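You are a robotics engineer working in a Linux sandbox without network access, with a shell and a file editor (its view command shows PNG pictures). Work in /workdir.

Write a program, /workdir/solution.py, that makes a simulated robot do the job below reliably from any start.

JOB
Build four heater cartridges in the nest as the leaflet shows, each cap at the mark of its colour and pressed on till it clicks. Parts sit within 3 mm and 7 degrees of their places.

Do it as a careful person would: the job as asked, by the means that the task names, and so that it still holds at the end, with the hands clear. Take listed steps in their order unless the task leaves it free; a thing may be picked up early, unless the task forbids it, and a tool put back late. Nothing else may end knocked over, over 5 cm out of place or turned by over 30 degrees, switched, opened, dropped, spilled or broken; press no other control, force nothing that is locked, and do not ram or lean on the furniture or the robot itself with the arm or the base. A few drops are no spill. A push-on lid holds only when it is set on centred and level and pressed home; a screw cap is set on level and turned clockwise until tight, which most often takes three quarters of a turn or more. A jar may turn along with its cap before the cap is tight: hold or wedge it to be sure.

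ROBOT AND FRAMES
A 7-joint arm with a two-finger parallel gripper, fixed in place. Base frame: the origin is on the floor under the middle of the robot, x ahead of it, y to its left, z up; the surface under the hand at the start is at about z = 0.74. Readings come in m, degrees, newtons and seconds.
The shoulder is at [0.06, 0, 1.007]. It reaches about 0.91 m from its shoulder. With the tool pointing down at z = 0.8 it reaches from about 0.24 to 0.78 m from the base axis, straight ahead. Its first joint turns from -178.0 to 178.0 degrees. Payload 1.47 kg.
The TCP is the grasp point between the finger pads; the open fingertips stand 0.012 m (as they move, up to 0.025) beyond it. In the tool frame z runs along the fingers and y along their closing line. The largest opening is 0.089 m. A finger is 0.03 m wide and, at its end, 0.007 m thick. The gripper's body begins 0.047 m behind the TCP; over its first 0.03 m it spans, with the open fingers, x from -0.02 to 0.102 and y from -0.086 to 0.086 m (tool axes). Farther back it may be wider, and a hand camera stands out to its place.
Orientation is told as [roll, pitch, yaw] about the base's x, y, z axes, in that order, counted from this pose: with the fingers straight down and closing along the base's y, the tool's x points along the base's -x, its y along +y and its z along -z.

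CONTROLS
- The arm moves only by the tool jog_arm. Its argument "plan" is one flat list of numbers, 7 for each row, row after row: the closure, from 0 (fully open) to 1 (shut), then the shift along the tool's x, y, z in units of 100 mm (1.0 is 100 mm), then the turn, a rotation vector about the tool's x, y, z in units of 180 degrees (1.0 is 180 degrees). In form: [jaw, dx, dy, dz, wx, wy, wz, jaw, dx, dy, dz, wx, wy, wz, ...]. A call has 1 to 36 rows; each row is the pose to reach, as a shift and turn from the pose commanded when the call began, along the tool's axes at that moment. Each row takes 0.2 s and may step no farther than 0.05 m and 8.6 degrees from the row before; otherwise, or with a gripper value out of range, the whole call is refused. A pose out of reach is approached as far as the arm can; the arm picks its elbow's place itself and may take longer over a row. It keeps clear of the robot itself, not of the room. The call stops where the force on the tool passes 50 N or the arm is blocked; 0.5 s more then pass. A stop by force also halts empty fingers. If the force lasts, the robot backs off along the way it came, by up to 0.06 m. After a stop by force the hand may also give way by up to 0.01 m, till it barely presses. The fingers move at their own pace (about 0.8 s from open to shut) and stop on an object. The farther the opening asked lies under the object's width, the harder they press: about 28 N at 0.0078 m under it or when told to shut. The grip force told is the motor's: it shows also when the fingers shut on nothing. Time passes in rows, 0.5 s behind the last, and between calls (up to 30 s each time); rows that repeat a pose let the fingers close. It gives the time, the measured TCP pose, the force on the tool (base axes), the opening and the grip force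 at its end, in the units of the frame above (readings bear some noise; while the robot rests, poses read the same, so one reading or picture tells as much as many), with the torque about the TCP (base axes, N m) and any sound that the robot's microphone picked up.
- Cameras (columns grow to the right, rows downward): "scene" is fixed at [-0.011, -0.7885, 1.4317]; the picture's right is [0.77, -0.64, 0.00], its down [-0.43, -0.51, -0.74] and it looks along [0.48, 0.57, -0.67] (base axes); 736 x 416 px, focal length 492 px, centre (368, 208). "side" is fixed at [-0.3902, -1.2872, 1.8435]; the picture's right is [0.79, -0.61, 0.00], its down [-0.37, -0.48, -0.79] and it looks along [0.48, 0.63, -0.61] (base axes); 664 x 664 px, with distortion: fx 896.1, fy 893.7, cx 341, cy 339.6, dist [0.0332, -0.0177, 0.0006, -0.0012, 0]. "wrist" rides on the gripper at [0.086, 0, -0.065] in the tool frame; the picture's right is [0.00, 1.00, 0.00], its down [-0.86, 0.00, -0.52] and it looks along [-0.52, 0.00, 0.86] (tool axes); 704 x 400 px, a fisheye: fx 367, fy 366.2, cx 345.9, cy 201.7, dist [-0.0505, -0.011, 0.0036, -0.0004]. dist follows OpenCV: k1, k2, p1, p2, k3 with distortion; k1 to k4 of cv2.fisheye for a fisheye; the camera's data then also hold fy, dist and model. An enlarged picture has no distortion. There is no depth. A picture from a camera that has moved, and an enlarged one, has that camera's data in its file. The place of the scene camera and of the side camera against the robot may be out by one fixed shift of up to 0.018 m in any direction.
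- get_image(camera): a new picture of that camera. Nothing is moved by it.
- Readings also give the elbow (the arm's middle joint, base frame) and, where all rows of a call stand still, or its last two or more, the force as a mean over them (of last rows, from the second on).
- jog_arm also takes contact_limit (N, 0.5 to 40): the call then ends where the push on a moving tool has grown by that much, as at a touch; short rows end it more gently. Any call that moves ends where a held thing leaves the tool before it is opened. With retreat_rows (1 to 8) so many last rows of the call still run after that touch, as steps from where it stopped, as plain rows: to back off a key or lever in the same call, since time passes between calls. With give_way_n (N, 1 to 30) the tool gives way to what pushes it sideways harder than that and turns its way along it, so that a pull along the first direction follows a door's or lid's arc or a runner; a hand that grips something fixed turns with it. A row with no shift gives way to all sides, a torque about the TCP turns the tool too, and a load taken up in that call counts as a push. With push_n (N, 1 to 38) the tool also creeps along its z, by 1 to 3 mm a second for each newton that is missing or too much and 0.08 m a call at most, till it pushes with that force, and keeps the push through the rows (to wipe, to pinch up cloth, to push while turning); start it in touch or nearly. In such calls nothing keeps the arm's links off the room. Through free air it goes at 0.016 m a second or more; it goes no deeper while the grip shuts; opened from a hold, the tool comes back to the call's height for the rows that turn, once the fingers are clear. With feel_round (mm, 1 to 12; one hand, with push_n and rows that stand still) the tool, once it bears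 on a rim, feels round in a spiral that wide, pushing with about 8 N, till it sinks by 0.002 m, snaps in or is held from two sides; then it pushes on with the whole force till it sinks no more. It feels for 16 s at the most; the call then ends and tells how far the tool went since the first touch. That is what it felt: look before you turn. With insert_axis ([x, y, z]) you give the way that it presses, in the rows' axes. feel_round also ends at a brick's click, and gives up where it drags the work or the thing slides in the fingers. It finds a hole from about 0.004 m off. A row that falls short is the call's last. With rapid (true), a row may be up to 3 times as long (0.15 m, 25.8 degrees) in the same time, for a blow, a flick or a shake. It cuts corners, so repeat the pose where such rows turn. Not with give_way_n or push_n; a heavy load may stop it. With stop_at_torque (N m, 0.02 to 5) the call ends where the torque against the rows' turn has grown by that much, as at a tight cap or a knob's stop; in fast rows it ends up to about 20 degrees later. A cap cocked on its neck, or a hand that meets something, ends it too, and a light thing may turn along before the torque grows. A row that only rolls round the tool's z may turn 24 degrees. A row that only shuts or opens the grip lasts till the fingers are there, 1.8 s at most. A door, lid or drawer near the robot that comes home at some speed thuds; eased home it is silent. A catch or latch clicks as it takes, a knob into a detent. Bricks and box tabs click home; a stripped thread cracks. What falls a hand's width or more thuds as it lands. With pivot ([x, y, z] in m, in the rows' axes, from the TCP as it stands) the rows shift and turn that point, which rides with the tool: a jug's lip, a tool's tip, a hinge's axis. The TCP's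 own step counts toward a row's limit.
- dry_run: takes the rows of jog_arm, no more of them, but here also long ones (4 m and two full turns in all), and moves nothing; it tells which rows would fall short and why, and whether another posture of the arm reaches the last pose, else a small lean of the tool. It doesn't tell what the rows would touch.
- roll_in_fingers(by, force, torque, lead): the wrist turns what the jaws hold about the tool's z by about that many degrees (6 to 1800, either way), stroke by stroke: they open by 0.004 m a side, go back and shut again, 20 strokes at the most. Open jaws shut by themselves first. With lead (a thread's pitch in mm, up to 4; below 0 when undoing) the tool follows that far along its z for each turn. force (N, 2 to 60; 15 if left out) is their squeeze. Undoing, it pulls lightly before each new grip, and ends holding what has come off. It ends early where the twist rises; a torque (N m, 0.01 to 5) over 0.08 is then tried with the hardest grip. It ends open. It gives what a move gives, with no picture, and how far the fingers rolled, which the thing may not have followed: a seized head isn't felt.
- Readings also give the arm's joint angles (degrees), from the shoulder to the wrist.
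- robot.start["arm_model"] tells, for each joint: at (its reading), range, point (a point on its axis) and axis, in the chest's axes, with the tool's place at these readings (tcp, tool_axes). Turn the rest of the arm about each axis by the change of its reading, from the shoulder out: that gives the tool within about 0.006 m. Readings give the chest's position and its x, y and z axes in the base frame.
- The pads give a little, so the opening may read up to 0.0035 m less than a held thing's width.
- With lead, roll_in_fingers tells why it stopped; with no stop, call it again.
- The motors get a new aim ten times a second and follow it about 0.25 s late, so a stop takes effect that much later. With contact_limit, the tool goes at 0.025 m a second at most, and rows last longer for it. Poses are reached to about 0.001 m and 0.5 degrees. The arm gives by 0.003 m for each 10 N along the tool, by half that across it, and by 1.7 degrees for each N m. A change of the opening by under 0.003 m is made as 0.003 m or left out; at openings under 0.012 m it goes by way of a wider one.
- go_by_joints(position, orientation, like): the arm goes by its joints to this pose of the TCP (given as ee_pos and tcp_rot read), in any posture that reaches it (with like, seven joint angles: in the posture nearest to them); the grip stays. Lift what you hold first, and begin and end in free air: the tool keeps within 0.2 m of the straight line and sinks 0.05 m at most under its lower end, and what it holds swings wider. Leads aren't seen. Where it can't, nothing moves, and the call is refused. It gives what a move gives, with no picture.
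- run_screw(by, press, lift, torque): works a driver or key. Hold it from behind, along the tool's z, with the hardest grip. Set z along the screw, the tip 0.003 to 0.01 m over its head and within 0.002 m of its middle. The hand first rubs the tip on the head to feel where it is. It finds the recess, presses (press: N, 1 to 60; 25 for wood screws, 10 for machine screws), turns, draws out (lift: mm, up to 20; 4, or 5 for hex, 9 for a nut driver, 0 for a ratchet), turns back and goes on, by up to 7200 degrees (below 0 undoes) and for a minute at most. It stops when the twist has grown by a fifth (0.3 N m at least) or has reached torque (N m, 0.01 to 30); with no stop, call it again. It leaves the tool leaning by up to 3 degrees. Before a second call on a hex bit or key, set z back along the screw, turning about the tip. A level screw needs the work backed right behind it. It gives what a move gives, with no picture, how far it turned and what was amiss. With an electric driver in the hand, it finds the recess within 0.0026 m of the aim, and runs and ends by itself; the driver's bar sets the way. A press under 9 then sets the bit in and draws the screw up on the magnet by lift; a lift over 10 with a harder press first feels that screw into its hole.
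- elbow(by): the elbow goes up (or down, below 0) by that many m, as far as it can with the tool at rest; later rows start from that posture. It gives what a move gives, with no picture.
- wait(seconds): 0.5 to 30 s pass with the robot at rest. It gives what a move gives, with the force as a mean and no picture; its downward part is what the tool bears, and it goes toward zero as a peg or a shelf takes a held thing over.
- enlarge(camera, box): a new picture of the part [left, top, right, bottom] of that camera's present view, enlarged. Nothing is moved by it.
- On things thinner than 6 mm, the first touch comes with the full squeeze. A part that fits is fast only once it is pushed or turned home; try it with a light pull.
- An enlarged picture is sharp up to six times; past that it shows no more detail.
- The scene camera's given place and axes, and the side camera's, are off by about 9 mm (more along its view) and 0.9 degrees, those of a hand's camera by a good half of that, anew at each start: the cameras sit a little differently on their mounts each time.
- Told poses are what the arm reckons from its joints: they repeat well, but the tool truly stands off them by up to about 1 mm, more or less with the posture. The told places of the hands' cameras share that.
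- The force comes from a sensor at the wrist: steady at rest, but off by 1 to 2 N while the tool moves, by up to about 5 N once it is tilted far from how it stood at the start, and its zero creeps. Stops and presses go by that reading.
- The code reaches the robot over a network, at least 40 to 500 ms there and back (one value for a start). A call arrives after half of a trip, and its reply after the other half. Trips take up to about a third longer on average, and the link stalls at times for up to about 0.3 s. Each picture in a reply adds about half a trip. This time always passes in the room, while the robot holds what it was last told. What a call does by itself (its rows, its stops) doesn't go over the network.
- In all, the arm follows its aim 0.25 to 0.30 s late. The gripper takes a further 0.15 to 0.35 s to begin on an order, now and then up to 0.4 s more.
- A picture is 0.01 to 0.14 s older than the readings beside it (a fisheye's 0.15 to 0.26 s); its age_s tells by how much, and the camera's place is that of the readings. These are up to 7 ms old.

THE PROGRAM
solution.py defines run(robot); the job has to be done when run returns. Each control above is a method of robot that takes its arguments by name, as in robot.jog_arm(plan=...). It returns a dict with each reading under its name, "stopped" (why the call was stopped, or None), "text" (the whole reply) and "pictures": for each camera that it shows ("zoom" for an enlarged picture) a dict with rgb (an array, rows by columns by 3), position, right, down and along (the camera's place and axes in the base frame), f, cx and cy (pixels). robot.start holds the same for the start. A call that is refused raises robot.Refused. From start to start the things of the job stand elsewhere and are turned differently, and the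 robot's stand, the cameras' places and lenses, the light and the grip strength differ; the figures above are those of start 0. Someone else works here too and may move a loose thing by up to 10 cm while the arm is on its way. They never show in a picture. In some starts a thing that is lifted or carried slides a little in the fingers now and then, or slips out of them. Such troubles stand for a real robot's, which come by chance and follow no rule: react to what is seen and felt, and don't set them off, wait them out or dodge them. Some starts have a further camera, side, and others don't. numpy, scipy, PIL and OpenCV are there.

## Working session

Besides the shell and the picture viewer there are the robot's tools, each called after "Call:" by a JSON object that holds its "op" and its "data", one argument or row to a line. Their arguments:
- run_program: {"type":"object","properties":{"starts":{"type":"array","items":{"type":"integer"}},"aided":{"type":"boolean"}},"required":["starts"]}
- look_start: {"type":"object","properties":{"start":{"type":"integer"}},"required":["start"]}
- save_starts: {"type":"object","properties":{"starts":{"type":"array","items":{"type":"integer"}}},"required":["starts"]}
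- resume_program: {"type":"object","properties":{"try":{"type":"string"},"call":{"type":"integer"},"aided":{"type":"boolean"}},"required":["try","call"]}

Start 0 reads:
t: 0.0
ee_pos: [0.4605, 0.0416, 1.0021]
tcp_rot: [0.0, 0.0, -0.1]
force: [0.0, 0.0, 0.0]
moment: [0.0, 0.0, 0.0]
finger_gap: 0.0889
grasp_force: 0.0
joint angles: [89.5, -45.4, -63.7, 122.8, -39.9, 83.4, -139.8]
elbow: [0.1051, -0.1931, 1.2291]
chest position: [-0.0002, -0.0002, 1.007]
chest axes: [[1.0, -0.0002, 0.0], [0.0002, 1.0, 0.0], [0.0, 0.0, 1.0]]
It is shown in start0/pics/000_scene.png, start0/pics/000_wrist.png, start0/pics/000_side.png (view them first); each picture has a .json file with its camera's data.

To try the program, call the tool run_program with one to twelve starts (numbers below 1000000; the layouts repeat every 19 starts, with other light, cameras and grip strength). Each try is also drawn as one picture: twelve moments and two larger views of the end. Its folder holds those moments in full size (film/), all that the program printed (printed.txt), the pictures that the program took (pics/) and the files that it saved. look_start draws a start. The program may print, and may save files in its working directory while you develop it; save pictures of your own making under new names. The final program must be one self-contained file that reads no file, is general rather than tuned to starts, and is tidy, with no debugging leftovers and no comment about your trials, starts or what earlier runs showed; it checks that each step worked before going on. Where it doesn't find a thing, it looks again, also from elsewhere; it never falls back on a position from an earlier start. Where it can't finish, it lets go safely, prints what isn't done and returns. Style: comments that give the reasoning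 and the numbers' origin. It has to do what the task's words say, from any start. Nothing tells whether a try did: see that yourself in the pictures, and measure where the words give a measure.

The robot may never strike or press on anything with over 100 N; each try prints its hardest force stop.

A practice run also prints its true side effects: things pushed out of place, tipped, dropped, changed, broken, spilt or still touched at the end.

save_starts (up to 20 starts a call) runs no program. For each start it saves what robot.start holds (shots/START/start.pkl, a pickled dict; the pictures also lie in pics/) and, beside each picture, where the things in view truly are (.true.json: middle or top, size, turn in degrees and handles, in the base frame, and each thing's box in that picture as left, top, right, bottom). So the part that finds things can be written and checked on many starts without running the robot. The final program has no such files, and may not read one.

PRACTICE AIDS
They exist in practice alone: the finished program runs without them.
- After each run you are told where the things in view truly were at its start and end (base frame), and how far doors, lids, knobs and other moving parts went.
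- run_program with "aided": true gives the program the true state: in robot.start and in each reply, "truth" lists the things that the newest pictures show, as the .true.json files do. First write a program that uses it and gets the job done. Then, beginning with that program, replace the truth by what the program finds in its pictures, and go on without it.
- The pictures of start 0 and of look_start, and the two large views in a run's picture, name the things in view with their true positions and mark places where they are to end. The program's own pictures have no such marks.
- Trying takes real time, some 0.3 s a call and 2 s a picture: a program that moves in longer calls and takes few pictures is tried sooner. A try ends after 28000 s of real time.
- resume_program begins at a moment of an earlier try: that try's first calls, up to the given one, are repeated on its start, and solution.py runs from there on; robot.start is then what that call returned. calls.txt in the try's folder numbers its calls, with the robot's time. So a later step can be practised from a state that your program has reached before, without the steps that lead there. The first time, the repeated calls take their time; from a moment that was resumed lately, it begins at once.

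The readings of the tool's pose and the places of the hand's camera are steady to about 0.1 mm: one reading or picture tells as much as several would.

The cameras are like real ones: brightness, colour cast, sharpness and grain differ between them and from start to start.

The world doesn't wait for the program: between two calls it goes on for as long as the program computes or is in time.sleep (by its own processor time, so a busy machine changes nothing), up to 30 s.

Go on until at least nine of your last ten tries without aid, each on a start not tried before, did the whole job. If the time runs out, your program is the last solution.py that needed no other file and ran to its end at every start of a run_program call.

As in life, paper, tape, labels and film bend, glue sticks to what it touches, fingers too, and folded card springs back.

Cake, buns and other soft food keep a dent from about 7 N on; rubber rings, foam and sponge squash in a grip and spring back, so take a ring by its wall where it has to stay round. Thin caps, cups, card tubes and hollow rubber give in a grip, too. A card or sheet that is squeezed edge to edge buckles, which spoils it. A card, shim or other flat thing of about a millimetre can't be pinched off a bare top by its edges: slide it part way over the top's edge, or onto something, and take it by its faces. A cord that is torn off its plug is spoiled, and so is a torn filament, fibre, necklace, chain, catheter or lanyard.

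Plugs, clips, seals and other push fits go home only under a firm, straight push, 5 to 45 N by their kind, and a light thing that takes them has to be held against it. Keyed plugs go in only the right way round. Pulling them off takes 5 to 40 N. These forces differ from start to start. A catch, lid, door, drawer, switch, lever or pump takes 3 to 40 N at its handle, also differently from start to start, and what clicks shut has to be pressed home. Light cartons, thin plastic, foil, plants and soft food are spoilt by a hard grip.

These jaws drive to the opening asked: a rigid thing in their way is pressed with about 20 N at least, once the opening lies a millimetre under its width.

```bash
cd /workdir; ls -laR . | head -50; for f in start0/pics/*.json; do echo $f; cat $f; echo; done
```

```text
.:
total 16
drwxr-xr-x  4 agent agent 4096 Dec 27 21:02 .
drwxr-xr-x 22 root  root  4096 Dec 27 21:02 ..
drwxr-xr-x  2 agent agent 4096 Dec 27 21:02 pics
drwxr-xr-x  3 agent agent 4096 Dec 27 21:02 start0

./pics:
total 8
drwxr-xr-x 2 agent agent 4096 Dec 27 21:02 .
drwxr-xr-x 4 agent agent 4096 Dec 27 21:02 ..

./start0:
total 12
drwxr-xr-x 3 agent agent 4096 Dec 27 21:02 .
drwxr-xr-x 4 agent agent 4096 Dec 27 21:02 ..
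drwxr-xr-x 2 agent agent 4096 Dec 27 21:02 pics

./start0/pics:
total 1456
drwxr-xr-x 2 agent agent   4096 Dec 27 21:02 .
drwxr-xr-x 3 agent agent   4096 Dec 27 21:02 ..
-rw-r--r-- 1 agent agent    196 Jan  1  1970 000_scene.json
-rw-r--r-- 1 agent agent 496862 Jan  1  1970 000_scene.png
-rw-r--r-- 1 agent agent    278 Jan  1  1970 000_side.json
-rw-r--r-- 1 agent agent 577350 Jan  1  1970 000_side.png
-rw-r--r-- 1 agent agent    273 Jan  1  1970 000_wrist.json
-rw-r--r-- 1 agent agent 392829 Jan  1  1970 000_wrist.png
start0/pics/000_scene.json
{"position": [-0.011, -0.7885, 1.4317], "right": [0.7665, -0.6422, 0.0], "down": [-0.429, -0.512, -0.7442], "along": [0.4779, 0.5704, -0.668], "f": 492.1, "cx": 368.0, "cy": 208.0, "age_s": 0.033}
start0/pics/000_side.json
{"position": [-0.3902, -1.2872, 1.8435], "right": [0.7907, -0.6122, 0.0], "down": [-0.3739, -0.4829, -0.7918], "along": [0.4848, 0.6261, -0.6107], "f": 896.1, "cx": 341.0, "cy": 339.6, "fy": 893.7, "dist": [0.0332, -0.0177, 0.0006, -0.0012, 0], "model": "radial", "age_s": 0.02}
start0/pics/000_wrist.json
{"position": [0.3736, 0.0414, 1.0672], "right": [-0.0004, 1.0, -0.0015], "down": [0.8557, 0.0012, 0.5176], "along": [0.5176, -0.001, -0.8557], "f": 367.0, "cx": 345.9, "cy": 201.7, "fy": 366.2, "dist": [-0.0505, -0.011, 0.0036, -0.0004], "model": "fisheye", "age_s": 0.192}
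```

View /workdir/start0/pics/000_scene.png

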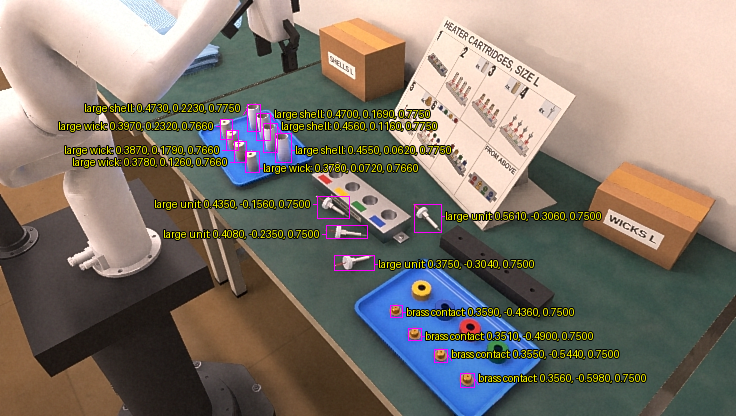

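View /workdir/start0/pics/000_wrist.png

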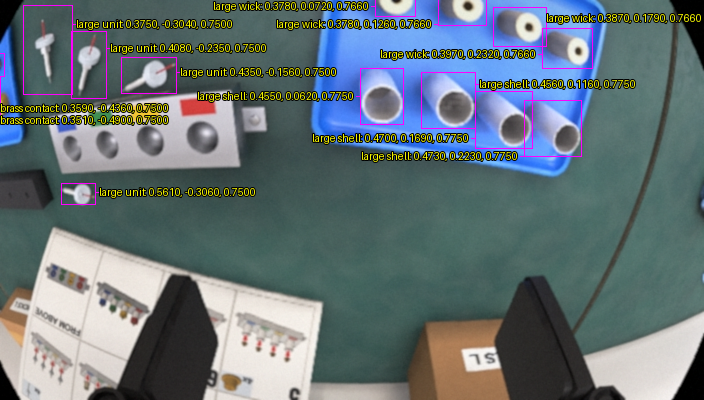

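View /workdir/start0/pics/000_side.png

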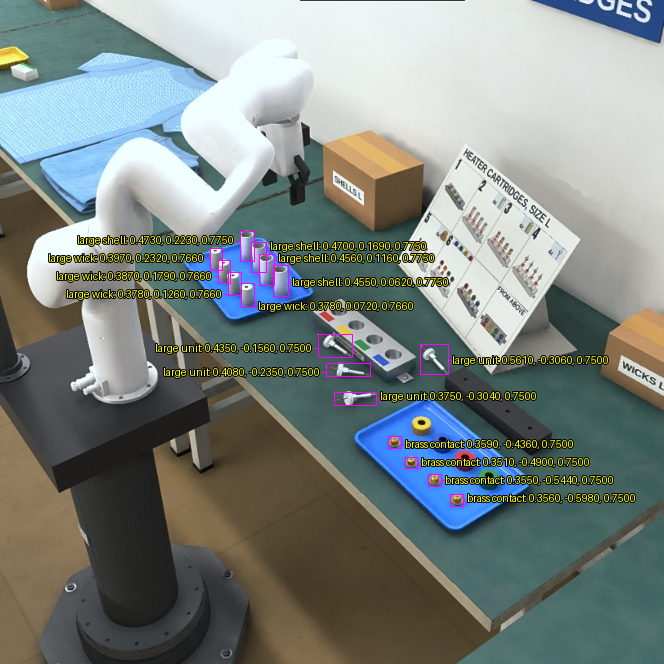

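```bash
cd /workdir; cat > solution.py <<'EOF'
import numpy as np
def run(robot):
    s = robot.start
    for k,v in s.items():
        if k!='pictures': print(k, v)
    for box in ([380,10,600,240],[420,10,590,130],[390,70,560,230],[300,160,420,250],[350,260,550,410],[200,90,320,190],[310,190,450,280]):
        r = robot.enlarge(camera='scene', box=box)
    print(r['text'])
    print({k:(v.shape if hasattr(v,'shape') else v) for k,v in r['pictures']['zoom'].items()})
    for box in ([390,135,590,380],[440,140,590,290],[395,200,545,350]):
        r = robot.enlarge(camera='side', box=box)
EOF
nproc; free -g; python3 -c "import cv2,scipy,numpy,sys;print(cv2.__version__,scipy.__version__,numpy.__version__,sys.version)"; pip list 2>/dev/null
```

```text
2
               total        used        free      shared  buff/cache   available
Mem:               3           0           3           0           0           3
Swap:              0           0           0
4.12.0 1.16.1 2.3.5 3.13.15 (main, Aug  5 2026, 12:25:43) [GCC 15.3.0]
```

Call:
{"op": "run_program", "data": {
  "starts": [0],
  "aided": true
}}

```text
start 0: the program ran to its end; ended at 3 s after 10 calls; force stops 0; side effects: none; picture: runs/001_start0/film.png
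truly, at the start (base frame, m): large shell middle [0.473, 0.223, 0.775], turned -97.0 degrees; large wick middle [0.397, 0.232, 0.766], turned -97.0 degrees; large unit middle [0.435, -0.156, 0.75], turned -172.0 degrees; brass contact middle [0.359, -0.436, 0.75], turned -90.0 degrees; large shell middle [0.47, 0.169, 0.775], turned -97.0 degrees; large wick middle [0.387, 0.179, 0.766], turned -97.0 degrees; large unit middle [0.375, -0.304, 0.75], turned -101.0 degrees; brass contact middle [0.351, -0.49, 0.75], turned -90.0 degrees; large shell middle [0.456, 0.116, 0.775], turned -97.0 degrees; large wick middle [0.378, 0.126, 0.766], turned -97.0 degrees; large unit middle [0.408, -0.235, 0.75], turned 43.0 degrees; brass contact middle [0.355, -0.544, 0.75], turned -90.0 degrees; large shell middle [0.455, 0.062, 0.775], turned -97.0 degrees; large wick middle [0.378, 0.072, 0.766], turned -97.0 degrees; large unit middle [0.561, -0.306, 0.75], turned 179.0 degrees; brass contact middle [0.356, -0.598, 0.75], turned -90.0 degrees
truly, at the end (base frame, m): large shell middle [0.473, 0.223, 0.775], turned -97.0 degrees; large wick middle [0.397, 0.232, 0.766], turned -97.0 degrees; large unit middle [0.435, -0.156, 0.75], turned -172.0 degrees; brass contact middle [0.359, -0.436, 0.75], turned -90.0 degrees; large shell middle [0.47, 0.169, 0.775], turned -97.0 degrees; large wick middle [0.387, 0.179, 0.766], turned -97.0 degrees; large unit middle [0.375, -0.304, 0.75], turned -101.0 degrees; brass contact middle [0.351, -0.49, 0.75], turned -90.0 degrees; large shell middle [0.456, 0.116, 0.775], turned -97.0 degrees; large wick middle [0.378, 0.126, 0.766], turned -97.0 degrees; large unit middle [0.408, -0.235, 0.75], turned 43.0 degrees; brass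 contact middle [0.355, -0.544, 0.75], turned -90.0 degrees; large shell middle [0.455, 0.062, 0.775], turned -97.0 degrees; large wick middle [0.378, 0.072, 0.766], turned -97.0 degrees; large unit middle [0.561, -0.306, 0.75], turned 179.0 degrees; brass contact middle [0.356, -0.598, 0.75], turned -90.0 degrees
: 'large wick', 'centre': [0.387, 0.179, 0.766], 'size': [0.024, 0.024, 0.044], 'yaw': -97.0, 'tilt': 0, 'foot_top_z': [0.744, 0.788]}, {'name': 'large unit', 'centre': [0.375, -0.304, 0.75], 'size': [0.025, 0.025, 0.085], 'yaw': -101.0, 'tilt': 78, 'foot_top_z': [0.729, 0.771]}, {'name': 'brass contact', 'centre': [0.351, -0.49, 0.75], 'size': [0.02, 0.02, 0.012], 'yaw': -90.0, 'tilt': 0, 'foot_top_z': [0.744, 0.756]}, {'name': 'large shell', 'centre': [0.456, 0.116, 0.775], 'size': [0.029, 0.029, 0.062], 'yaw': -97.0, 'tilt': 0, 'foot_top_z': [0.744, 0.806]}, {'name': 'large wick', 'centre': [0.378, 0.126, 0.766], 'size': [0.024, 0.024, 0.044], 'yaw': -97.0, 'tilt': 0, 'foot_top_z': [0.744, 0.788]}, {'name': 'large unit', 'centre': [0.408, -0.235, 0.75], 'size': [0.025, 0.025, 0.085], 'yaw': 43.0, 'tilt': 78, 'foot_top_z': [0.724, 0.775]}, {'name': 'brass contact', 'centre': [0.355, -0.544, 0.75], 'size': [0.02, 0.02, 0.012], 'yaw': -90.0, 'tilt': 0, 'foot_top_z': [0.744, 0.756]}, {'name': 'large shell', 'centre': [0.455, 0.062, 0.775], 'size': [0.029, 0.029, 0.062], 'yaw': -97.0, 'tilt': 0, 'foot_top_z': [0.744, 0.806]}, {'name': 'large wick', 'centre': [0.378, 0.072, 0.766], 'size': [0.024, 0.024, 0.044], 'yaw': -97.0, 'tilt': 0, 'foot_top_z': [0.744, 0.788]}, {'name': 'large unit', 'centre': [0.561, -0.306, 0.75], 'size': [0.025, 0.025, 0.085], 'yaw': 179.0, 'tilt': 78, 'foot_top_z': [0.729, 0.771]}, {'name': 'brass contact', 'centre': [0.356, -0.598, 0.75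], 'size': [0.02, 0.02, 0.012], 'yaw': -90.0, 'tilt': 0, 'foot_top_z': [0.744, 0.756]}]
arm_model {'at': [89.46, -45.36, -63.68, 122.78, -39.94, 83.45, -139.83], 'range': [[-175.0, 175.0], [-116.0, 118.0], [-175.0, 175.0], [-3.0, 181.0], [-175.0, 175.0], [-95.0, 178.0], [-175.0, 175.0]], 'point': [[0.06, 0.0, 0.0], [0.06, 0.0, 0.0], [0.058, -0.2085, 0.2059], [0.1052, -0.1926, 0.2224], [0.4027, -0.007, 0.242], [0.4027, -0.007, 0.242], [0.4607, 0.0419, 0.1449]], 'axis': [[0.0, 0.0, 1.0], [-1.0, 0.0095, 0.0], [-0.0067, -0.7116, 0.7026], [-0.4375, 0.6339, 0.6378], [0.7596, 0.6401, -0.1151], [-0.6444, 0.7647, 0.0001], [-0.0009, -0.0006, -1.0]], 'slides': [False, False, False, False, False, False, False], 'tcp': [0.4606, 0.0418, -0.0049], 'tool_axes': [[-1.0, 0.001, 0.0009], [0.001, 1.0, -0.0006], [-0.0009, -0.0006, -1.0]]}
4.62 times; it has an f, cx and cy of its own
{'position': (3,), 'right': (3,), 'down': (3,), 'along': (3,), 'f': 2274.4, 'cx': 312.5, 'cy': 83.2, 'age_s': 0.029, 'rgb': (416, 736, 3)}
```

Call:
{"op": "save_starts", "data": {
  "starts": [0,1,2,3,4,5,6,7,8,9,10,11,12,13,14,15,16,17,18]
}}

```text
shots/0: start.pkl, pics/000_scene.true.json, pics/000_wrist.true.json, pics/000_side.true.json
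shots/1: start.pkl, pics/000_scene.true.json, pics/000_wrist.true.json, pics/000_side.true.json
shots/2: start.pkl, pics/000_scene.true.json, pics/000_wrist.true.json, pics/000_side.true.json
shots/3: start.pkl, pics/000_scene.true.json, pics/000_wrist.true.json, pics/000_side.true.json
shots/4: start.pkl, pics/000_scene.true.json, pics/000_wrist.true.json, pics/000_side.true.json
shots/5: start.pkl, pics/000_scene.true.json, pics/000_wrist.true.json, pics/000_side.true.json
shots/6: start.pkl, pics/000_scene.true.json, pics/000_wrist.true.json, pics/000_side.true.json
shots/7: start.pkl, pics/000_scene.true.json, pics/000_wrist.true.json, pics/000_side.true.json
shots/8: start.pkl, pics/000_scene.true.json, pics/000_wrist.true.json, pics/000_side.true.json
shots/9: start.pkl, pics/000_scene.true.json, pics/000_wrist.true.json, pics/000_side.true.json
shots/10: start.pkl, pics/000_scene.true.json, pics/000_wrist.true.json, pics/000_side.true.json
shots/11: start.pkl, pics/000_scene.true.json, pics/000_wrist.true.json, pics/000_side.true.json
shots/12: start.pkl, pics/000_scene.true.json, pics/000_wrist.true.json, pics/000_side.true.json
shots/13: start.pkl, pics/000_scene.true.json, pics/000_wrist.true.json, pics/000_side.true.json
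shots/14: start.pkl, pics/000_scene.true.json, pics/000_wrist.true.json, pics/000_side.true.json
shots/15: start.pkl, pics/000_scene.true.json, pics/000_wrist.true.json, pics/000_side.true.json
shots/16: start.pkl, pics/000_scene.true.json, pics/000_wrist.true.json, pics/000_side.true.json
shots/17: start.pkl, pics/000_scene.true.json, pics/000_wrist.true.json, pics/000_side.true.json
shots/18: start.pkl, pics/000_scene.true.json, pics/000_wrist.true.json, pics/000_side.true.json
```

```bash
cd /workdir; ls -R runs/001_start0; head -c 3000 runs/001_start0/printed.txt; cat runs/001_start0/calls.txt; ls -R shots/0; cat shots/0/pics/000_scene.true.json | head -c 1500
```

```text
runs/001_start0:
calls.txt
film
film.png
pics
printed.txt
solution.py

runs/001_start0/film:
00_0s.png
01_0s.png
02_0s.png
03_0s.png
04_0s.png
05_0s.png
06_3s.png
07_3s.png
08_3s.png
09_3s.png
10_3s.png
11_3s.png

runs/001_start0/pics:
000_scene.json
000_scene.png
000_side.json
000_side.png
000_wrist.json
000_wrist.png
001_zoom.json
001_zoom.png
002_zoom.json
002_zoom.png
003_zoom.json
003_zoom.png
004_zoom.json
004_zoom.png
005_zoom.json
005_zoom.png
006_zoom.json
006_zoom.png
007_zoom.json
007_zoom.png
008_zoom.json
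008_zoom.png
009_zoom.json
009_zoom.png
010_zoom.json
010_zoom.png
stopped None
text t: 0.0
ee_pos: [0.4605, 0.0416, 1.0021]
tcp_rot: [0.0, 0.0, -0.1]
force: [0.0, 0.0, 0.0]
moment: [0.0, 0.0, 0.0]
finger_gap: 0.0889
grasp_force: 0.0
joint angles: [89.5, -45.4, -63.7, 122.8, -39.9, 83.4, -139.8]
elbow: [0.1051, -0.1931, 1.2291]
chest position: [-0.0002, -0.0002, 1.007]
chest axes: [[1.0, -0.0002, 0.0], [0.0002, 1.0, 0.0], [0.0, 0.0, 1.0]]
t 0.0
ee_pos [0.4605, 0.0416, 1.0021]
tcp_rot [0.0, 0.0, -0.1]
force [0.0, 0.0, 0.0]
moment [0.0, 0.0, 0.0]
finger_gap 0.0889
grasp_force 0.0
joint angles [89.5, -45.4, -63.7, 122.8, -39.9, 83.4, -139.8]
elbow [0.1051, -0.1931, 1.2291]
chest position [-0.0002, -0.0002, 1.007]
chest axes [[1.0, -0.0002, 0.0], [0.0002, 1.0, 0.0], [0.0, 0.0, 1.0]]
truth [{'name': 'large shell', 'centre': [0.473, 0.223, 0.775], 'size': [0.029, 0.029, 0.062], 'yaw': -97.0, 'tilt': 0, 'foot_top_z': [0.744, 0.806]}, {'name': 'large wick', 'centre': [0.397, 0.232, 0.766], 'size': [0.024, 0.024, 0.044], 'yaw': -97.0, 'tilt': 0, 'foot_top_z': [0.744, 0.788]}, {'name': 'large unit', 'centre': [0.435, -0.156, 0.75], 'size': [0.025, 0.025, 0.085], 'yaw': -172.0, 'tilt': 78, 'foot_top_z': [0.724, 0.775]}, {'name': 'brass contact', 'centre': [0.359, -0.436, 0.75], 'size': [0.02, 0.02, 0.012], 'yaw': -90.0, 'tilt': 0, 'foot_top_z': [0.744, 0.756]}, {'name': 'large shell', 'centre': [0.47, 0.169, 0.775], 'size': [0.029, 0.029, 0.062], 'yaw': -97.0, 'tilt': 0, 'foot_top_z': [0.744, 0.806]}, {'name': 'large wick', 'centre': [0.387, 0.179, 0.766], 'size': [0.024, 0.024, 0.044], 'yaw': -97.0, 'tilt': 0, 'foot_top_z': [0.744, 0.788]}, {'name': 'large unit', 'centre': [0.375, -0.304, 0.75], 'size': [0.025, 0.025, 0.085], 'yaw': -101.0, 'tilt': 78, 'foot_top_z': [0.729, 0.771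]}, {'name': 'brass contact', 'centre': [0.351, -0.49, 0.75], 'size': [0.02, 0.02, 0.012], 'yaw': -90.0, 'tilt': 0, 'foot_top_z': [0.744, 0.756]}, {'name': 'large shell', 'centre': [0.456, 0.116, 0.775], 'size': [0.029, 0.029, 0.062], 'yaw': -97.0, 'tilt': 0, 'foot_top_z': [0.744, 0.806]}, {'name': 'large wick', 'centre': [0.378, 0.126, 0.766], 'size': [0.024, 0.024, 0.044], 'yaw': -97.0, 'tilt': 0, 'foot_top_z': [0.744, 0.788]}, {'name': 'large unit', 'centre': [0.408, -0.235, 0.75], 'size': [0.025, 0.025, 0.085], 'yaw': 43.0, 'tilt': 78, 'foot_top_z': [0.724, 0.775]}, {'name': 'brass contact', 'centre': [0.355, -0.544, 0.75], 'size': [0.02, 0.02, 0.012], 'yaw': -90.0, 'tilt': 0, 'foot_top_z': [0.744, 0.756]}, {'name': 'large shell', 'centre': [0.455, 0.062, 0.775], 'size': [0.029, 0.029, 0.062], 'yaw': -97.0, 'tilt': 0, 'foot_top_z': [0.744, 0.806]}, {'name': 'large wick', 'centre': [0.378, 0.072, 0.766], 'size': [0.024, 0.024, 0.044], 'yaw': -97.0, 'tilt': 0, 'foot_top_z': [0.744, 0.788]}, {'name': 'large unit', 'centre': [0.561, -0.306, 0.75], 'size': [0.025, 0.025, 0.085], 'yaw': 179.0, 'tilt': 78, 'foot_top_z': [0.729, 0.771]}, {'name': 'brass contact', 'centre': [0.356, -0.598, 0.75], 'size': [0.02, 0.02, 0.012], 'yaw': -90.0, 'tilt': 0, 'f1 0.1 s enlarge
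2 0.5 s enlarge
3 0.8 s enlarge
4 1.1 s enlarge
5 1.5 s enlarge
6 1.8 s enlarge
7 2.2 s enlarge
8 2.6 s enlarge
9 2.9 s enlarge
10 3.2 s enlarge
shots/0:
pics
start.pkl

shots/0/pics:
000_scene.json
000_scene.png
000_scene.true.json
000_side.json
000_side.png
000_side.true.json
000_wrist.json
000_wrist.png
000_wrist.true.json
{"time_s": 0.0, "things": [{"name": "large shell", "centre": [0.473, 0.223, 0.775], "size": [0.029, 0.029, 0.062], "yaw": -97.0, "tilt": 0, "foot_top_z": [0.744, 0.806], "box": [247, 104, 260, 131]}, {"name": "large wick", "centre": [0.397, 0.232, 0.766], "size": [0.024, 0.024, 0.044], "yaw": -97.0, "tilt": 0, "foot_top_z": [0.744, 0.788], "box": [220, 119, 232, 139]}, {"name": "large unit", "centre": [0.435, -0.156, 0.75], "size": [0.025, 0.025, 0.085], "yaw": -172.0, "tilt": 78, "foot_top_z": [0.724, 0.775], "box": [317, 196, 349, 218]}, {"name": "brass contact", "centre": [0.359, -0.436, 0.75], "size": [0.02, 0.02, 0.012], "yaw": -90.0, "tilt": 0, "foot_top_z": [0.744, 0.756], "box": [390, 305, 402, 317]}, {"name": "large shell", "centre": [0.47, 0.169, 0.775], "size": [0.029, 0.029, 0.062], "yaw": -97.0, "tilt": 0, "foot_top_z": [0.744, 0.806], "box": [256, 113, 270, 140]}, {"name": "large wick", "centre": [0.387, 0.179, 0.766], "size": [0.024, 0.024, 0.044], "yaw": -97.0, "tilt": 0, "foot_top_z": [0.744, 0.788], "box": [226, 130, 238, 150]}, {"name": "large unit", "centre": [0.375, -0.304, 0.75], "size": [0.025, 0.025, 0.085], "yaw": -101.0, "tilt": 78, "foot_top_z": [0.729, 0.771], "box": [334, 255, 374, 270]}, {"name": "brass contact", "centre": [0.351, -0.49, 0.75], "size": [0.02, 0.02, 0.012], "yaw": -90.0, "tilt": 0, "foot_top_z": [0.744, 0.756], "box": [408, 328, 421, 340]}, {"name": "large shell", "centre": [0.456, 0.116, 0.775], "size":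 [0.029, 0.029, 0.062], "ya
```

View /workdir/runs/001_start0/pics/001_zoom.png

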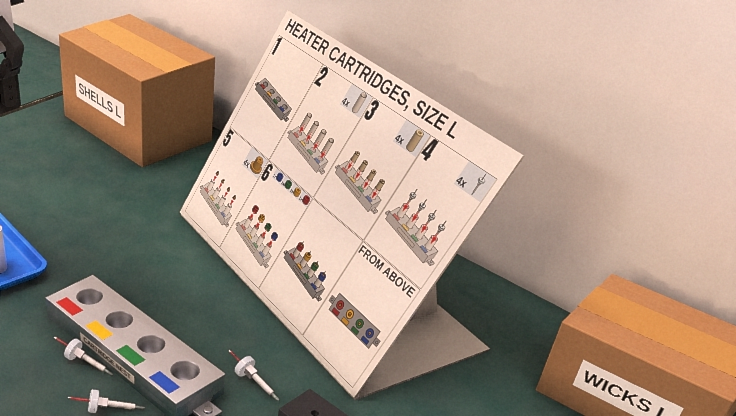

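View /workdir/runs/001_start0/pics/008_zoom.png

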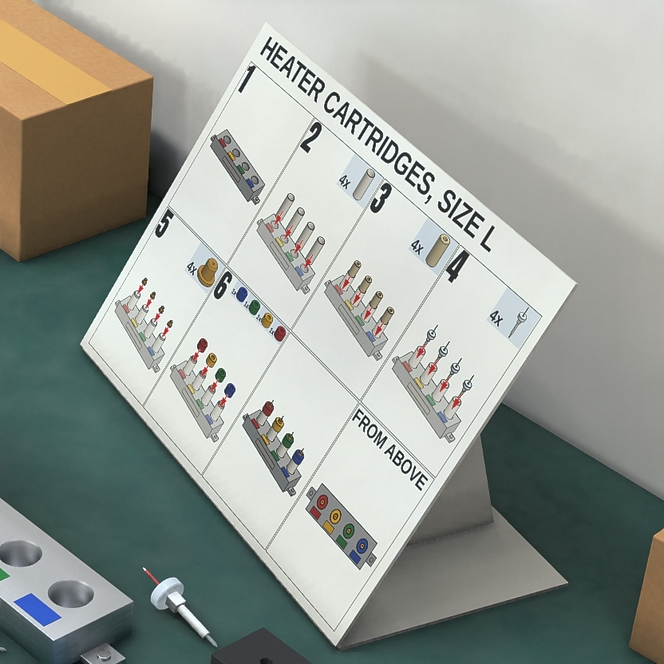

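View /workdir/runs/001_start0/pics/007_zoom.png

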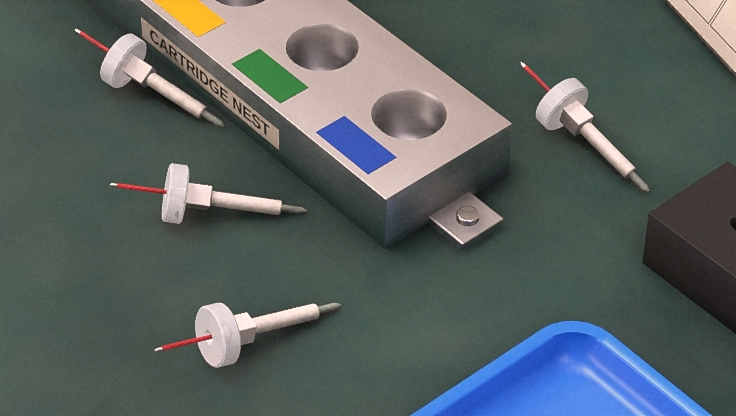

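View /workdir/runs/001_start0/pics/005_zoom.png

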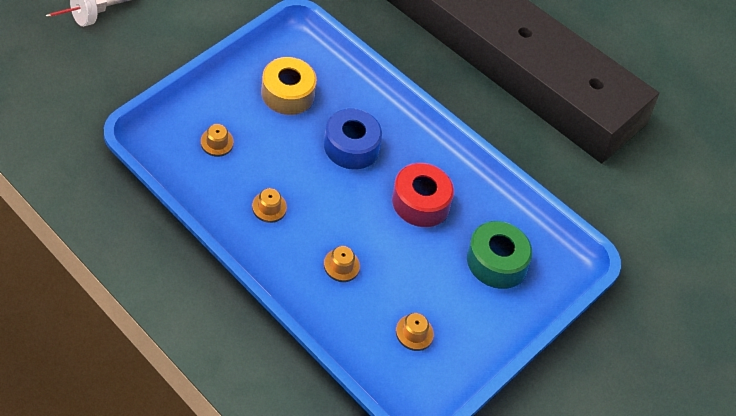

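```bash
cd /workdir; cat > mont.py <<'EOF'
import sys, cv2, numpy as np
def mont(files, out, cols=2, scale=1.0, labels=None):
    ims=[cv2.imread(f) if isinstance(f,str) else f for f in files]
    ims=[cv2.resize(i,None,fx=scale,fy=scale,interpolation=cv2.INTER_AREA if scale<1 else cv2.INTER_CUBIC) for i in ims]
    h=max(i.shape[0] for i in ims); w=max(i.shape[1] for i in ims)
    rows=(len(ims)+cols-1)//cols
    M=np.zeros((rows*h,cols*w,3),np.uint8)
    for k,i in enumerate(ims):
        r,c=divmod(k,cols); M[r*h:r*h+i.shape[0],c*w:c*w+i.shape[1]]=i
        l=labels[k] if labels else (files[k][-28:] if isinstance(files[k],str) else str(k))
        cv2.putText(M,l,(c*w+3,r*h+14),0,0.45,(0,255,255),1)
    cv2.imwrite(out,M)
if __name__=='__main__':
    mont(sys.argv[4:],sys.argv[1],int(sys.argv[2]),float(sys.argv[3]))
EOF
python3 mont.py /tmp/a.png 2 1 shots/{1,2,3,4,5,6}/pics/000_scene.png
python3 mont.py /tmp/b.png 2 1 shots/{7,8,9,10,11,12}/pics/000_scene.png
python3 mont.py /tmp/c.png 2 1 shots/{13,14,15,16,17,18}/pics/000_scene.png
python3 - <<'EOF'
import json,pickle
for s in range(19):
    d=pickle.load(open(f'shots/{s}/start.pkl','rb'))
    t=json.load(open(f'shots/{s}/pics/000_scene.true.json'))['things']
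    names={}
    for x in t: names.setdefault((x['name'],tuple(x['size']),x['tilt']),[]).append(x['centre'])
    print(s,d['ee_pos'],d['tcp_rot'],d['chest position'],d['joint angles'],list(d['pictures']))
    for k,v in names.items(): print('    ',k,v)
EOF
```

```text
0 [0.4605, 0.0416, 1.0021] [0.0, 0.0, -0.1] [-0.0002, -0.0002, 1.007] [89.5, -45.4, -63.7, 122.8, -39.9, 83.4, -139.8] ['scene', 'wrist', 'side']
     ('large shell', (0.029, 0.029, 0.062), 0) [[0.473, 0.223, 0.775], [0.47, 0.169, 0.775], [0.456, 0.116, 0.775], [0.455, 0.062, 0.775]]
     ('large wick', (0.024, 0.024, 0.044), 0) [[0.397, 0.232, 0.766], [0.387, 0.179, 0.766], [0.378, 0.126, 0.766], [0.378, 0.072, 0.766]]
     ('large unit', (0.025, 0.025, 0.085), 78) [[0.435, -0.156, 0.75], [0.375, -0.304, 0.75], [0.408, -0.235, 0.75], [0.561, -0.306, 0.75]]
     ('brass contact', (0.02, 0.02, 0.012), 0) [[0.359, -0.436, 0.75], [0.351, -0.49, 0.75], [0.355, -0.544, 0.75], [0.356, -0.598, 0.75]]
1 [0.1517, 0.4917, 1.0705] [0.0, 0.0, 0.0] [-0.0001, 0.0001, 1.0071] [78.8, 4.2, 0.7, 95.0, -0.1, 80.8, -100.5] ['scene', 'wrist', 'side']
     ('large shell', (0.029, 0.029, 0.062), 0) [[0.219, 0.612, 0.775], [0.25, 0.568, 0.775], [0.272, 0.518, 0.775], [0.306, 0.475, 0.775]]
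     ('large wick', (0.024, 0.024, 0.044), 0) [[0.154, 0.572, 0.766], [0.179, 0.524, 0.766], [0.205, 0.477, 0.766], [0.239, 0.434, 0.766]]
     ('large unit', (0.025, 0.025, 0.085), 78) [[0.451, 0.423, 0.75], [0.65, 0.317, 0.75], [0.571, 0.383, 0.75], [0.577, 0.257, 0.75]]
     ('brass contact', (0.02, 0.02, 0.012), 0) [[0.505, 0.045, 0.75], [0.547, 0.011, 0.75], [0.596, -0.012, 0.75], [0.643, -0.039, 0.75]]
2 [0.4546, 0.2812, 0.9862] [0.1, -0.1, 0.0] [-0.0001, -0.0, 1.007] [25.7, 2.1, 10.0, 111.3, -0.4, 66.5, -144.2] ['scene', 'wrist', 'side']
     ('large shell', (0.029, 0.029, 0.062), 0) [[0.517, 0.352, 0.775], [0.545, 0.306, 0.775], [0.565, 0.255, 0.775], [0.596, 0.211, 0.775]]
     ('large wick', (0.024, 0.024, 0.044), 0) [[0.45, 0.315, 0.766], [0.472, 0.266, 0.766], [0.496, 0.218, 0.766], [0.527, 0.173, 0.766]]
     ('large unit', (0.025, 0.025, 0.085), 78) [[0.316, -0.1, 0.75], [0.596, -0.097, 0.75], [0.599, -0.196, 0.75], [0.661, -0.462, 0.75]]
     ('brass contact', (0.02, 0.02, 0.012), 0) [[0.37, -0.336, 0.75], [0.352, -0.387, 0.75], [0.346, -0.441, 0.75], [0.337, -0.494, 0.75]]
3 [0.449, 0.0046, 1.0158] [0.0, -0.1, 0.0] [-0.0001, 0.0001, 1.007] [81.7, -46.8, -59.7, 123.5, -39.2, 85.9, -144.5] ['scene', 'wrist', 'side']
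     ('large shell', (0.029, 0.029, 0.062), 0) [[0.443, 0.326, 0.775], [0.443, 0.272, 0.775], [0.434, 0.218, 0.775], [0.437, 0.164, 0.775]]
     ('large wick', (0.024, 0.024, 0.044), 0) [[0.367, 0.33, 0.766], [0.36, 0.276, 0.766], [0.355, 0.222, 0.766], [0.359, 0.168, 0.766]]
     ('large unit', (0.025, 0.025, 0.085), 78) [[0.691, -0.358, 0.75], [0.447, -0.544, 0.75], [0.292, 0.006, 0.75], [0.606, -0.325, 0.75]]
     ('brass contact', (0.02, 0.02, 0.012), 0) [[0.276, -0.244, 0.75], [0.267, -0.298, 0.75], [0.27, -0.352, 0.75], [0.269, -0.406, 0.75]]
4 [0.4042, 0.1525, 1.0598] [-0.1, 0.0, 0.0] [-0.0001, -0.0001, 1.007] [76.6, -28.6, -41.5, 120.9, -18.7, 81.8, -138.5] ['scene', 'wrist', 'side']
     ('large shell', (0.029, 0.029, 0.062), 0) [[0.196, 0.724, 0.775], [0.246, 0.703, 0.775], [0.291, 0.673, 0.775], [0.342, 0.654, 0.775]]
     ('large wick', (0.024, 0.024, 0.044), 0) [[0.162, 0.656, 0.766], [0.208, 0.628, 0.766], [0.256, 0.602, 0.766], [0.307, 0.584, 0.766]]
     ('large unit', (0.025, 0.025, 0.085), 78) [[0.834, 0.306, 0.75], [0.852, 0.254, 0.75], [0.653, 0.373, 0.75], [0.571, 0.473, 0.75]]
     ('brass contact', (0.02, 0.02, 0.012), 0) [[0.532, 0.165, 0.75], [0.56, 0.118, 0.75], [0.599, 0.08, 0.75], [0.634, 0.039, 0.75]]
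5 [0.4904, -0.2096, 0.989] [0.1, 0.1, -0.1] [0.0, 0.0002, 1.0072] [-23.4, 1.1, -2.6, 112.0, 0.2, 67.0, 154.0] ['scene', 'wrist', 'side']
     ('large shell', (0.029, 0.029, 0.062), 0) [[0.454, 0.34, 0.775], [0.47, 0.289, 0.775], [0.475, 0.234, 0.775], [0.494, 0.183, 0.775]]
     ('large wick', (0.024, 0.024, 0.044), 0) [[0.38, 0.322, 0.766], [0.388, 0.269, 0.766], [0.399, 0.216, 0.766], [0.418, 0.165, 0.766]]
     ('large unit', (0.025, 0.025, 0.085), 78) [[0.591, -0.09, 0.75], [0.683, -0.423, 0.75], [0.559, -0.164, 0.75], [0.375, -0.568, 0.75]]
     ('brass contact', (0.02, 0.02, 0.012), 0) [[0.353, -0.276, 0.75], [0.339, -0.329, 0.75], [0.337, -0.383, 0.75], [0.331, -0.437, 0.75]]
6 [0.39, 0.03, 1.0854] [0.0, 0.0, 0.1] [0.0001, -0.0001, 1.007] [74.6, -47.8, -43.7, 121.9, -30.9, 95.7, -141.6] ['scene', 'wrist', 'side']
     ('large shell', (0.029, 0.029, 0.062), 0) [[0.275, 0.628, 0.775], [0.305, 0.583, 0.775], [0.326, 0.533, 0.775], [0.359, 0.49, 0.775]]
     ('large wick', (0.024, 0.024, 0.044), 0) [[0.209, 0.589, 0.766], [0.233, 0.541, 0.766], [0.258, 0.493, 0.766], [0.291, 0.45, 0.766]]
     ('large unit', (0.025, 0.025, 0.085), 78) [[0.816, -0.077, 0.75], [0.51, 0.021, 0.75], [0.625, -0.104, 0.75], [0.913, 0.119, 0.75]]
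     ('brass contact', (0.02, 0.02, 0.012), 0) [[0.578, 0.089, 0.75], [0.614, 0.048, 0.75], [0.658, 0.017, 0.75], [0.699, -0.018, 0.75]]
7 [0.4492, -0.179, 1.023] [0.0, 0.0, -0.1] [-0.0, 0.0001, 1.0071] [-49.6, -10.4, 23.0, 118.0, 4.3, 71.7, 151.7] ['scene', 'wrist', 'side']
     ('large shell', (0.029, 0.029, 0.062), 0) [[0.493, 0.322, 0.775], [0.507, 0.27, 0.775], [0.512, 0.216, 0.775], [0.53, 0.164, 0.775]]
     ('large wick', (0.024, 0.024, 0.044), 0) [[0.418, 0.305, 0.766], [0.426, 0.252, 0.766], [0.435, 0.199, 0.766], [0.454, 0.147, 0.766]]
     ('large unit', (0.025, 0.025, 0.085), 78) [[0.375, -0.037, 0.75], [0.605, -0.028, 0.75], [0.59, -0.215, 0.75]]
     ('brass contact', (0.02, 0.02, 0.012), 0) [[0.385, -0.324, 0.75], [0.38, -0.378, 0.75], [0.388, -0.432, 0.75], [0.391, -0.486, 0.75]]
     ('large unit', (0.025, 0.025, 0.085), 73) [[0.264, -0.399, 0.749]]
8 [0.5195, -0.0387, 1.0458] [0.0, 0.0, 0.0] [-0.0002, -0.0, 1.0069] [90.5, -35.2, -74.6, 105.9, -33.9, 85.6, -157.9] ['scene', 'wrist', 'side']
     ('large shell', (0.029, 0.029, 0.062), 0) [[0.443, 0.268, 0.775], [0.454, 0.215, 0.775], [0.455, 0.16, 0.775], [0.47, 0.108, 0.775]]
     ('large wick', (0.024, 0.024, 0.044), 0) [[0.367, 0.256, 0.766], [0.371, 0.202, 0.766], [0.378, 0.148, 0.766], [0.392, 0.096, 0.766]]
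     ('large unit', (0.025, 0.025, 0.085), 78) [[0.314, -0.121, 0.75], [0.38, -0.229, 0.75], [0.726, -0.54, 0.75], [0.567, -0.639, 0.75]]
     ('brass contact', (0.02, 0.02, 0.012), 0) [[0.394, -0.349, 0.75], [0.386, -0.403, 0.75], [0.39, -0.457, 0.75], [0.391, -0.511, 0.75]]
9 [0.3914, 0.0098, 1.0915] [0.0, 0.1, 0.0] [0.0001, -0.0002, 1.007] [55.9, -38.7, -36.9, 121.8, -22.0, 90.8, -154.7] ['scene', 'wrist', 'side']
     ('large shell', (0.029, 0.029, 0.062), 0) [[0.255, 0.524, 0.775], [0.299, 0.491, 0.775], [0.336, 0.451, 0.775], [0.381, 0.421, 0.775]]
     ('large wick', (0.024, 0.024, 0.044), 0) [[0.206, 0.465, 0.766], [0.245, 0.427, 0.766], [0.285, 0.391, 0.766], [0.331, 0.361, 0.766]]
     ('large unit', (0.025, 0.025, 0.085), 78) [[0.616, 0.391, 0.75], [0.854, 0.193, 0.75], [0.54, 0.113, 0.75], [0.681, 0.293, 0.75]]
     ('brass contact', (0.02, 0.02, 0.012), 0) [[0.608, 0.018, 0.75], [0.644, -0.024, 0.75], [0.687, -0.056, 0.75], [0.728, -0.092, 0.75]]
10 [0.3794, 0.2647, 1.0727] [0.0, 0.0, 0.1] [0.0001, -0.0, 1.0069] [43.1, -12.5, -3.1, 112.7, -0.7, 79.7, -139.8] ['scene', 'wrist', 'side']
     ('large shell', (0.029, 0.029, 0.062), 0) [[0.164, 0.498, 0.775], [0.211, 0.472, 0.775], [0.252, 0.436, 0.775], [0.301, 0.412, 0.775]]
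     ('large wick', (0.024, 0.024, 0.044), 0) [[0.122, 0.434, 0.766], [0.165, 0.401, 0.766], [0.21, 0.37, 0.766], [0.259, 0.347, 0.766]]
     ('large unit', (0.025, 0.025, 0.085), 78) [[0.787, -0.101, 0.75], [0.535, 0.376, 0.75], [0.843, -0.004, 0.75]]
     ('brass contact', (0.02, 0.02, 0.012), 0) [[0.512, 0.097, 0.75], [0.533, 0.046, 0.75], [0.564, 0.002, 0.75], [0.591, -0.045, 0.75]]
     ('large unit', (0.025, 0.025, 0.085), 45) [[0.546, 0.273, 0.771]]
11 [0.4556, 0.0815, 1.0883] [0.0, 0.0, -0.1] [0.0002, 0.0, 1.007] [91.6, -36.9, -57.4, 110.1, -30.4, 91.6, -140.6] ['scene', 'wrist', 'side']
     ('large shell', (0.029, 0.029, 0.062), 0) [[0.553, 0.293, 0.775], [0.561, 0.24, 0.775], [0.559, 0.185, 0.775], [0.57, 0.132, 0.775]]
     ('large wick', (0.024, 0.024, 0.044), 0) [[0.476, 0.286, 0.766], [0.478, 0.232, 0.766], [0.481, 0.178, 0.766], [0.492, 0.125, 0.766]]
     ('large unit', (0.025, 0.025, 0.085), 78) [[0.576, -0.06, 0.75], [0.601, -0.148, 0.75], [0.664, -0.553, 0.75], [0.647, -0.26, 0.75]]
     ('brass contact', (0.02, 0.02, 0.012), 0) [[0.359, -0.404, 0.75], [0.359, -0.459, 0.75], [0.371, -0.512, 0.75], [0.379, -0.565, 0.75]]
12 [0.4288, 0.0971, 1.0524] [0.1, 0.0, -0.1] [-0.0001, -0.0002, 1.007] [88.2, -40.1, -53.7, 120.0, -31.3, 87.0, -136.1] ['scene', 'wrist', 'side']
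     ('large shell', (0.029, 0.029, 0.062), 0) [[0.228, 0.552, 0.775], [0.27, 0.518, 0.775], [0.306, 0.477, 0.775], [0.35, 0.446, 0.775]]
     ('large wick', (0.024, 0.024, 0.044), 0) [[0.177, 0.495, 0.766], [0.214, 0.456, 0.766], [0.253, 0.419, 0.766], [0.298, 0.387, 0.766]]
     ('large unit', (0.025, 0.025, 0.085), 78) [[0.415, 0.194, 0.75], [0.637, 0.197, 0.75], [0.438, 0.089, 0.75], [0.568, 0.336, 0.75]]
     ('brass contact', (0.02, 0.02, 0.012), 0) [[0.612, -0.036, 0.75], [0.649, -0.076, 0.75], [0.694, -0.107, 0.75], [0.736, -0.141, 0.75]]
13 [0.4204, 0.2768, 1.0872] [0.0, -0.1, 0.0] [0.0001, 0.0001, 1.0071] [37.3, -4.7, 0.2, 102.4, 0.0, 82.2, -142.5] ['scene', 'wrist', 'side']
     ('large shell', (0.029, 0.029, 0.062), 0) [[0.433, 0.169, 0.775], [0.442, 0.116, 0.775], [0.44, 0.061, 0.775], [0.452, 0.008, 0.775]]
     ('large wick', (0.024, 0.024, 0.044), 0) [[0.357, 0.161, 0.766], [0.358, 0.107, 0.766], [0.362, 0.053, 0.766], [0.375, 0.0, 0.766]]
     ('large unit', (0.025, 0.025, 0.085), 78) [[0.586, -0.038, 0.75], [0.495, -0.449, 0.75], [0.551, -0.284, 0.75], [0.655, -0.506, 0.75]]
     ('brass contact', (0.02, 0.02, 0.012), 0) [[0.321, -0.379, 0.75], [0.316, -0.434, 0.75], [0.324, -0.487, 0.75], [0.328, -0.541, 0.75]]
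14 [0.0968, 0.4288, 0.9988] [0.0, 0.0, 0.0] [-0.0002, 0.0001, 1.0071] [84.9, -8.6, 0.2, 121.0, 0.1, 67.6, -95.0] ['scene', 'wrist', 'side']
     ('large shell', (0.029, 0.029, 0.062), 0) [[0.176, 0.576, 0.775], [0.212, 0.535, 0.775], [0.241, 0.489, 0.775], [0.28, 0.451, 0.775]]
     ('large wick', (0.024, 0.024, 0.044), 0) [[0.116, 0.527, 0.766], [0.147, 0.483, 0.766], [0.18, 0.44, 0.766], [0.219, 0.402, 0.766]]
     ('large unit', (0.025, 0.025, 0.085), 78) [[0.366, 0.171, 0.75], [0.772, 0.166, 0.75], [0.745, 0.286, 0.75]]
     ('brass contact', (0.02, 0.02, 0.012), 0) [[0.491, 0.072, 0.75], [0.522, 0.027, 0.75], [0.561, -0.01, 0.75], [0.597, -0.05, 0.75]]
     ('large unit', (0.025, 0.025, 0.085), 100) [[0.412, 0.051, 0.755]]
15 [0.4581, 0.0071, 1.0463] [0.0, 0.0, -0.1] [-0.0, 0.0001, 1.0068] [82.3, -42.8, -58.9, 117.7, -35.6, 88.2, -146.9] ['scene', 'wrist', 'side']
     ('large shell', (0.029, 0.029, 0.062), 0) [[0.284, 0.539, 0.775], [0.309, 0.491, 0.775], [0.324, 0.439, 0.775], [0.351, 0.392, 0.775]]
     ('large wick', (0.024, 0.024, 0.044), 0) [[0.214, 0.509, 0.766], [0.232, 0.458, 0.766], [0.252, 0.407, 0.766], [0.279, 0.36, 0.766]]
     ('large unit', (0.025, 0.025, 0.085), 78) [[0.418, 0.078, 0.75], [0.653, 0.253, 0.75], [0.522, 0.12, 0.75], [0.883, -0.059, 0.75]]
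     ('brass contact', (0.02, 0.02, 0.012), 0) [[0.578, 0.014, 0.75], [0.615, -0.026, 0.75], [0.66, -0.056, 0.75], [0.702, -0.09, 0.75]]
16 [0.0486, 0.4459, 0.9938] [0.0, 0.0, 0.0] [0.0001, -0.0001, 1.0071] [91.1, -5.5, 0.3, 118.6, 0.0, 66.9, -88.6] ['scene', 'wrist', 'side']
     ('large shell', (0.029, 0.029, 0.062), 0) [[0.205, 0.595, 0.775], [0.258, 0.583, 0.775], [0.308, 0.562, 0.775], [0.362, 0.553, 0.775]]
     ('large wick', (0.024, 0.024, 0.044), 0) [[0.184, 0.521, 0.766], [0.235, 0.503, 0.766], [0.287, 0.486, 0.766], [0.341, 0.478, 0.766]]
     ('large unit', (0.025, 0.025, 0.085), 78) [[0.555, 0.364, 0.75], [0.51, 0.165, 0.75], [0.824, 0.273, 0.75], [0.67, 0.298, 0.75]]
     ('brass contact', (0.02, 0.02, 0.012), 0) [[0.595, 0.063, 0.75], [0.631, 0.023, 0.75], [0.675, -0.009, 0.75], [0.717, -0.043, 0.75]]
17 [0.4817, 0.055, 1.0644] [0.1, 0.0, 0.1] [0.0, 0.0001, 1.007] [90.1, -33.8, -63.4, 110.5, -29.9, 86.7, -146.9] ['scene', 'wrist', 'side']
     ('large shell', (0.029, 0.029, 0.062), 0) [[0.216, 0.509, 0.775], [0.257, 0.474, 0.775], [0.292, 0.431, 0.775], [0.335, 0.399, 0.775]]
     ('large wick', (0.024, 0.024, 0.044), 0) [[0.164, 0.453, 0.766], [0.2, 0.413, 0.766], [0.238, 0.374, 0.766], [0.281, 0.342, 0.766]]
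     ('large unit', (0.025, 0.025, 0.085), 78) [[0.408, 0.168, 0.75], [0.499, 0.149, 0.75], [0.597, 0.277, 0.75], [0.806, 0.218, 0.75]]
     ('brass contact', (0.02, 0.02, 0.012), 0) [[0.611, 0.007, 0.75], [0.633, -0.043, 0.75], [0.665, -0.087, 0.75], [0.693, -0.133, 0.75]]
18 [0.4566, 0.1639, 1.0305] [0.0, 0.0, 0.1] [0.0002, -0.0001, 1.0072] [98.7, -26.7, -63.8, 115.6, -24.3, 78.1, -137.2] ['scene', 'wrist', 'side']
     ('large shell', (0.029, 0.029, 0.062), 0) [[0.244, 0.673, 0.775], [0.279, 0.631, 0.775], [0.305, 0.584, 0.775], [0.342, 0.544, 0.775]]
     ('large wick', (0.024, 0.024, 0.044), 0) [[0.183, 0.628, 0.766], [0.211, 0.582, 0.766], [0.242, 0.537, 0.766], [0.279, 0.498, 0.766]]
     ('large unit', (0.025, 0.025, 0.085), 78) [[0.476, 0.22, 0.75], [0.715, 0.188, 0.75], [0.706, 0.376, 0.75], [0.85, 0.239, 0.75]]
     ('brass contact', (0.02, 0.02, 0.012), 0) [[0.565, 0.113, 0.75], [0.598, 0.07, 0.75], [0.64, 0.035, 0.75], [0.679, -0.002, 0.75]]
```

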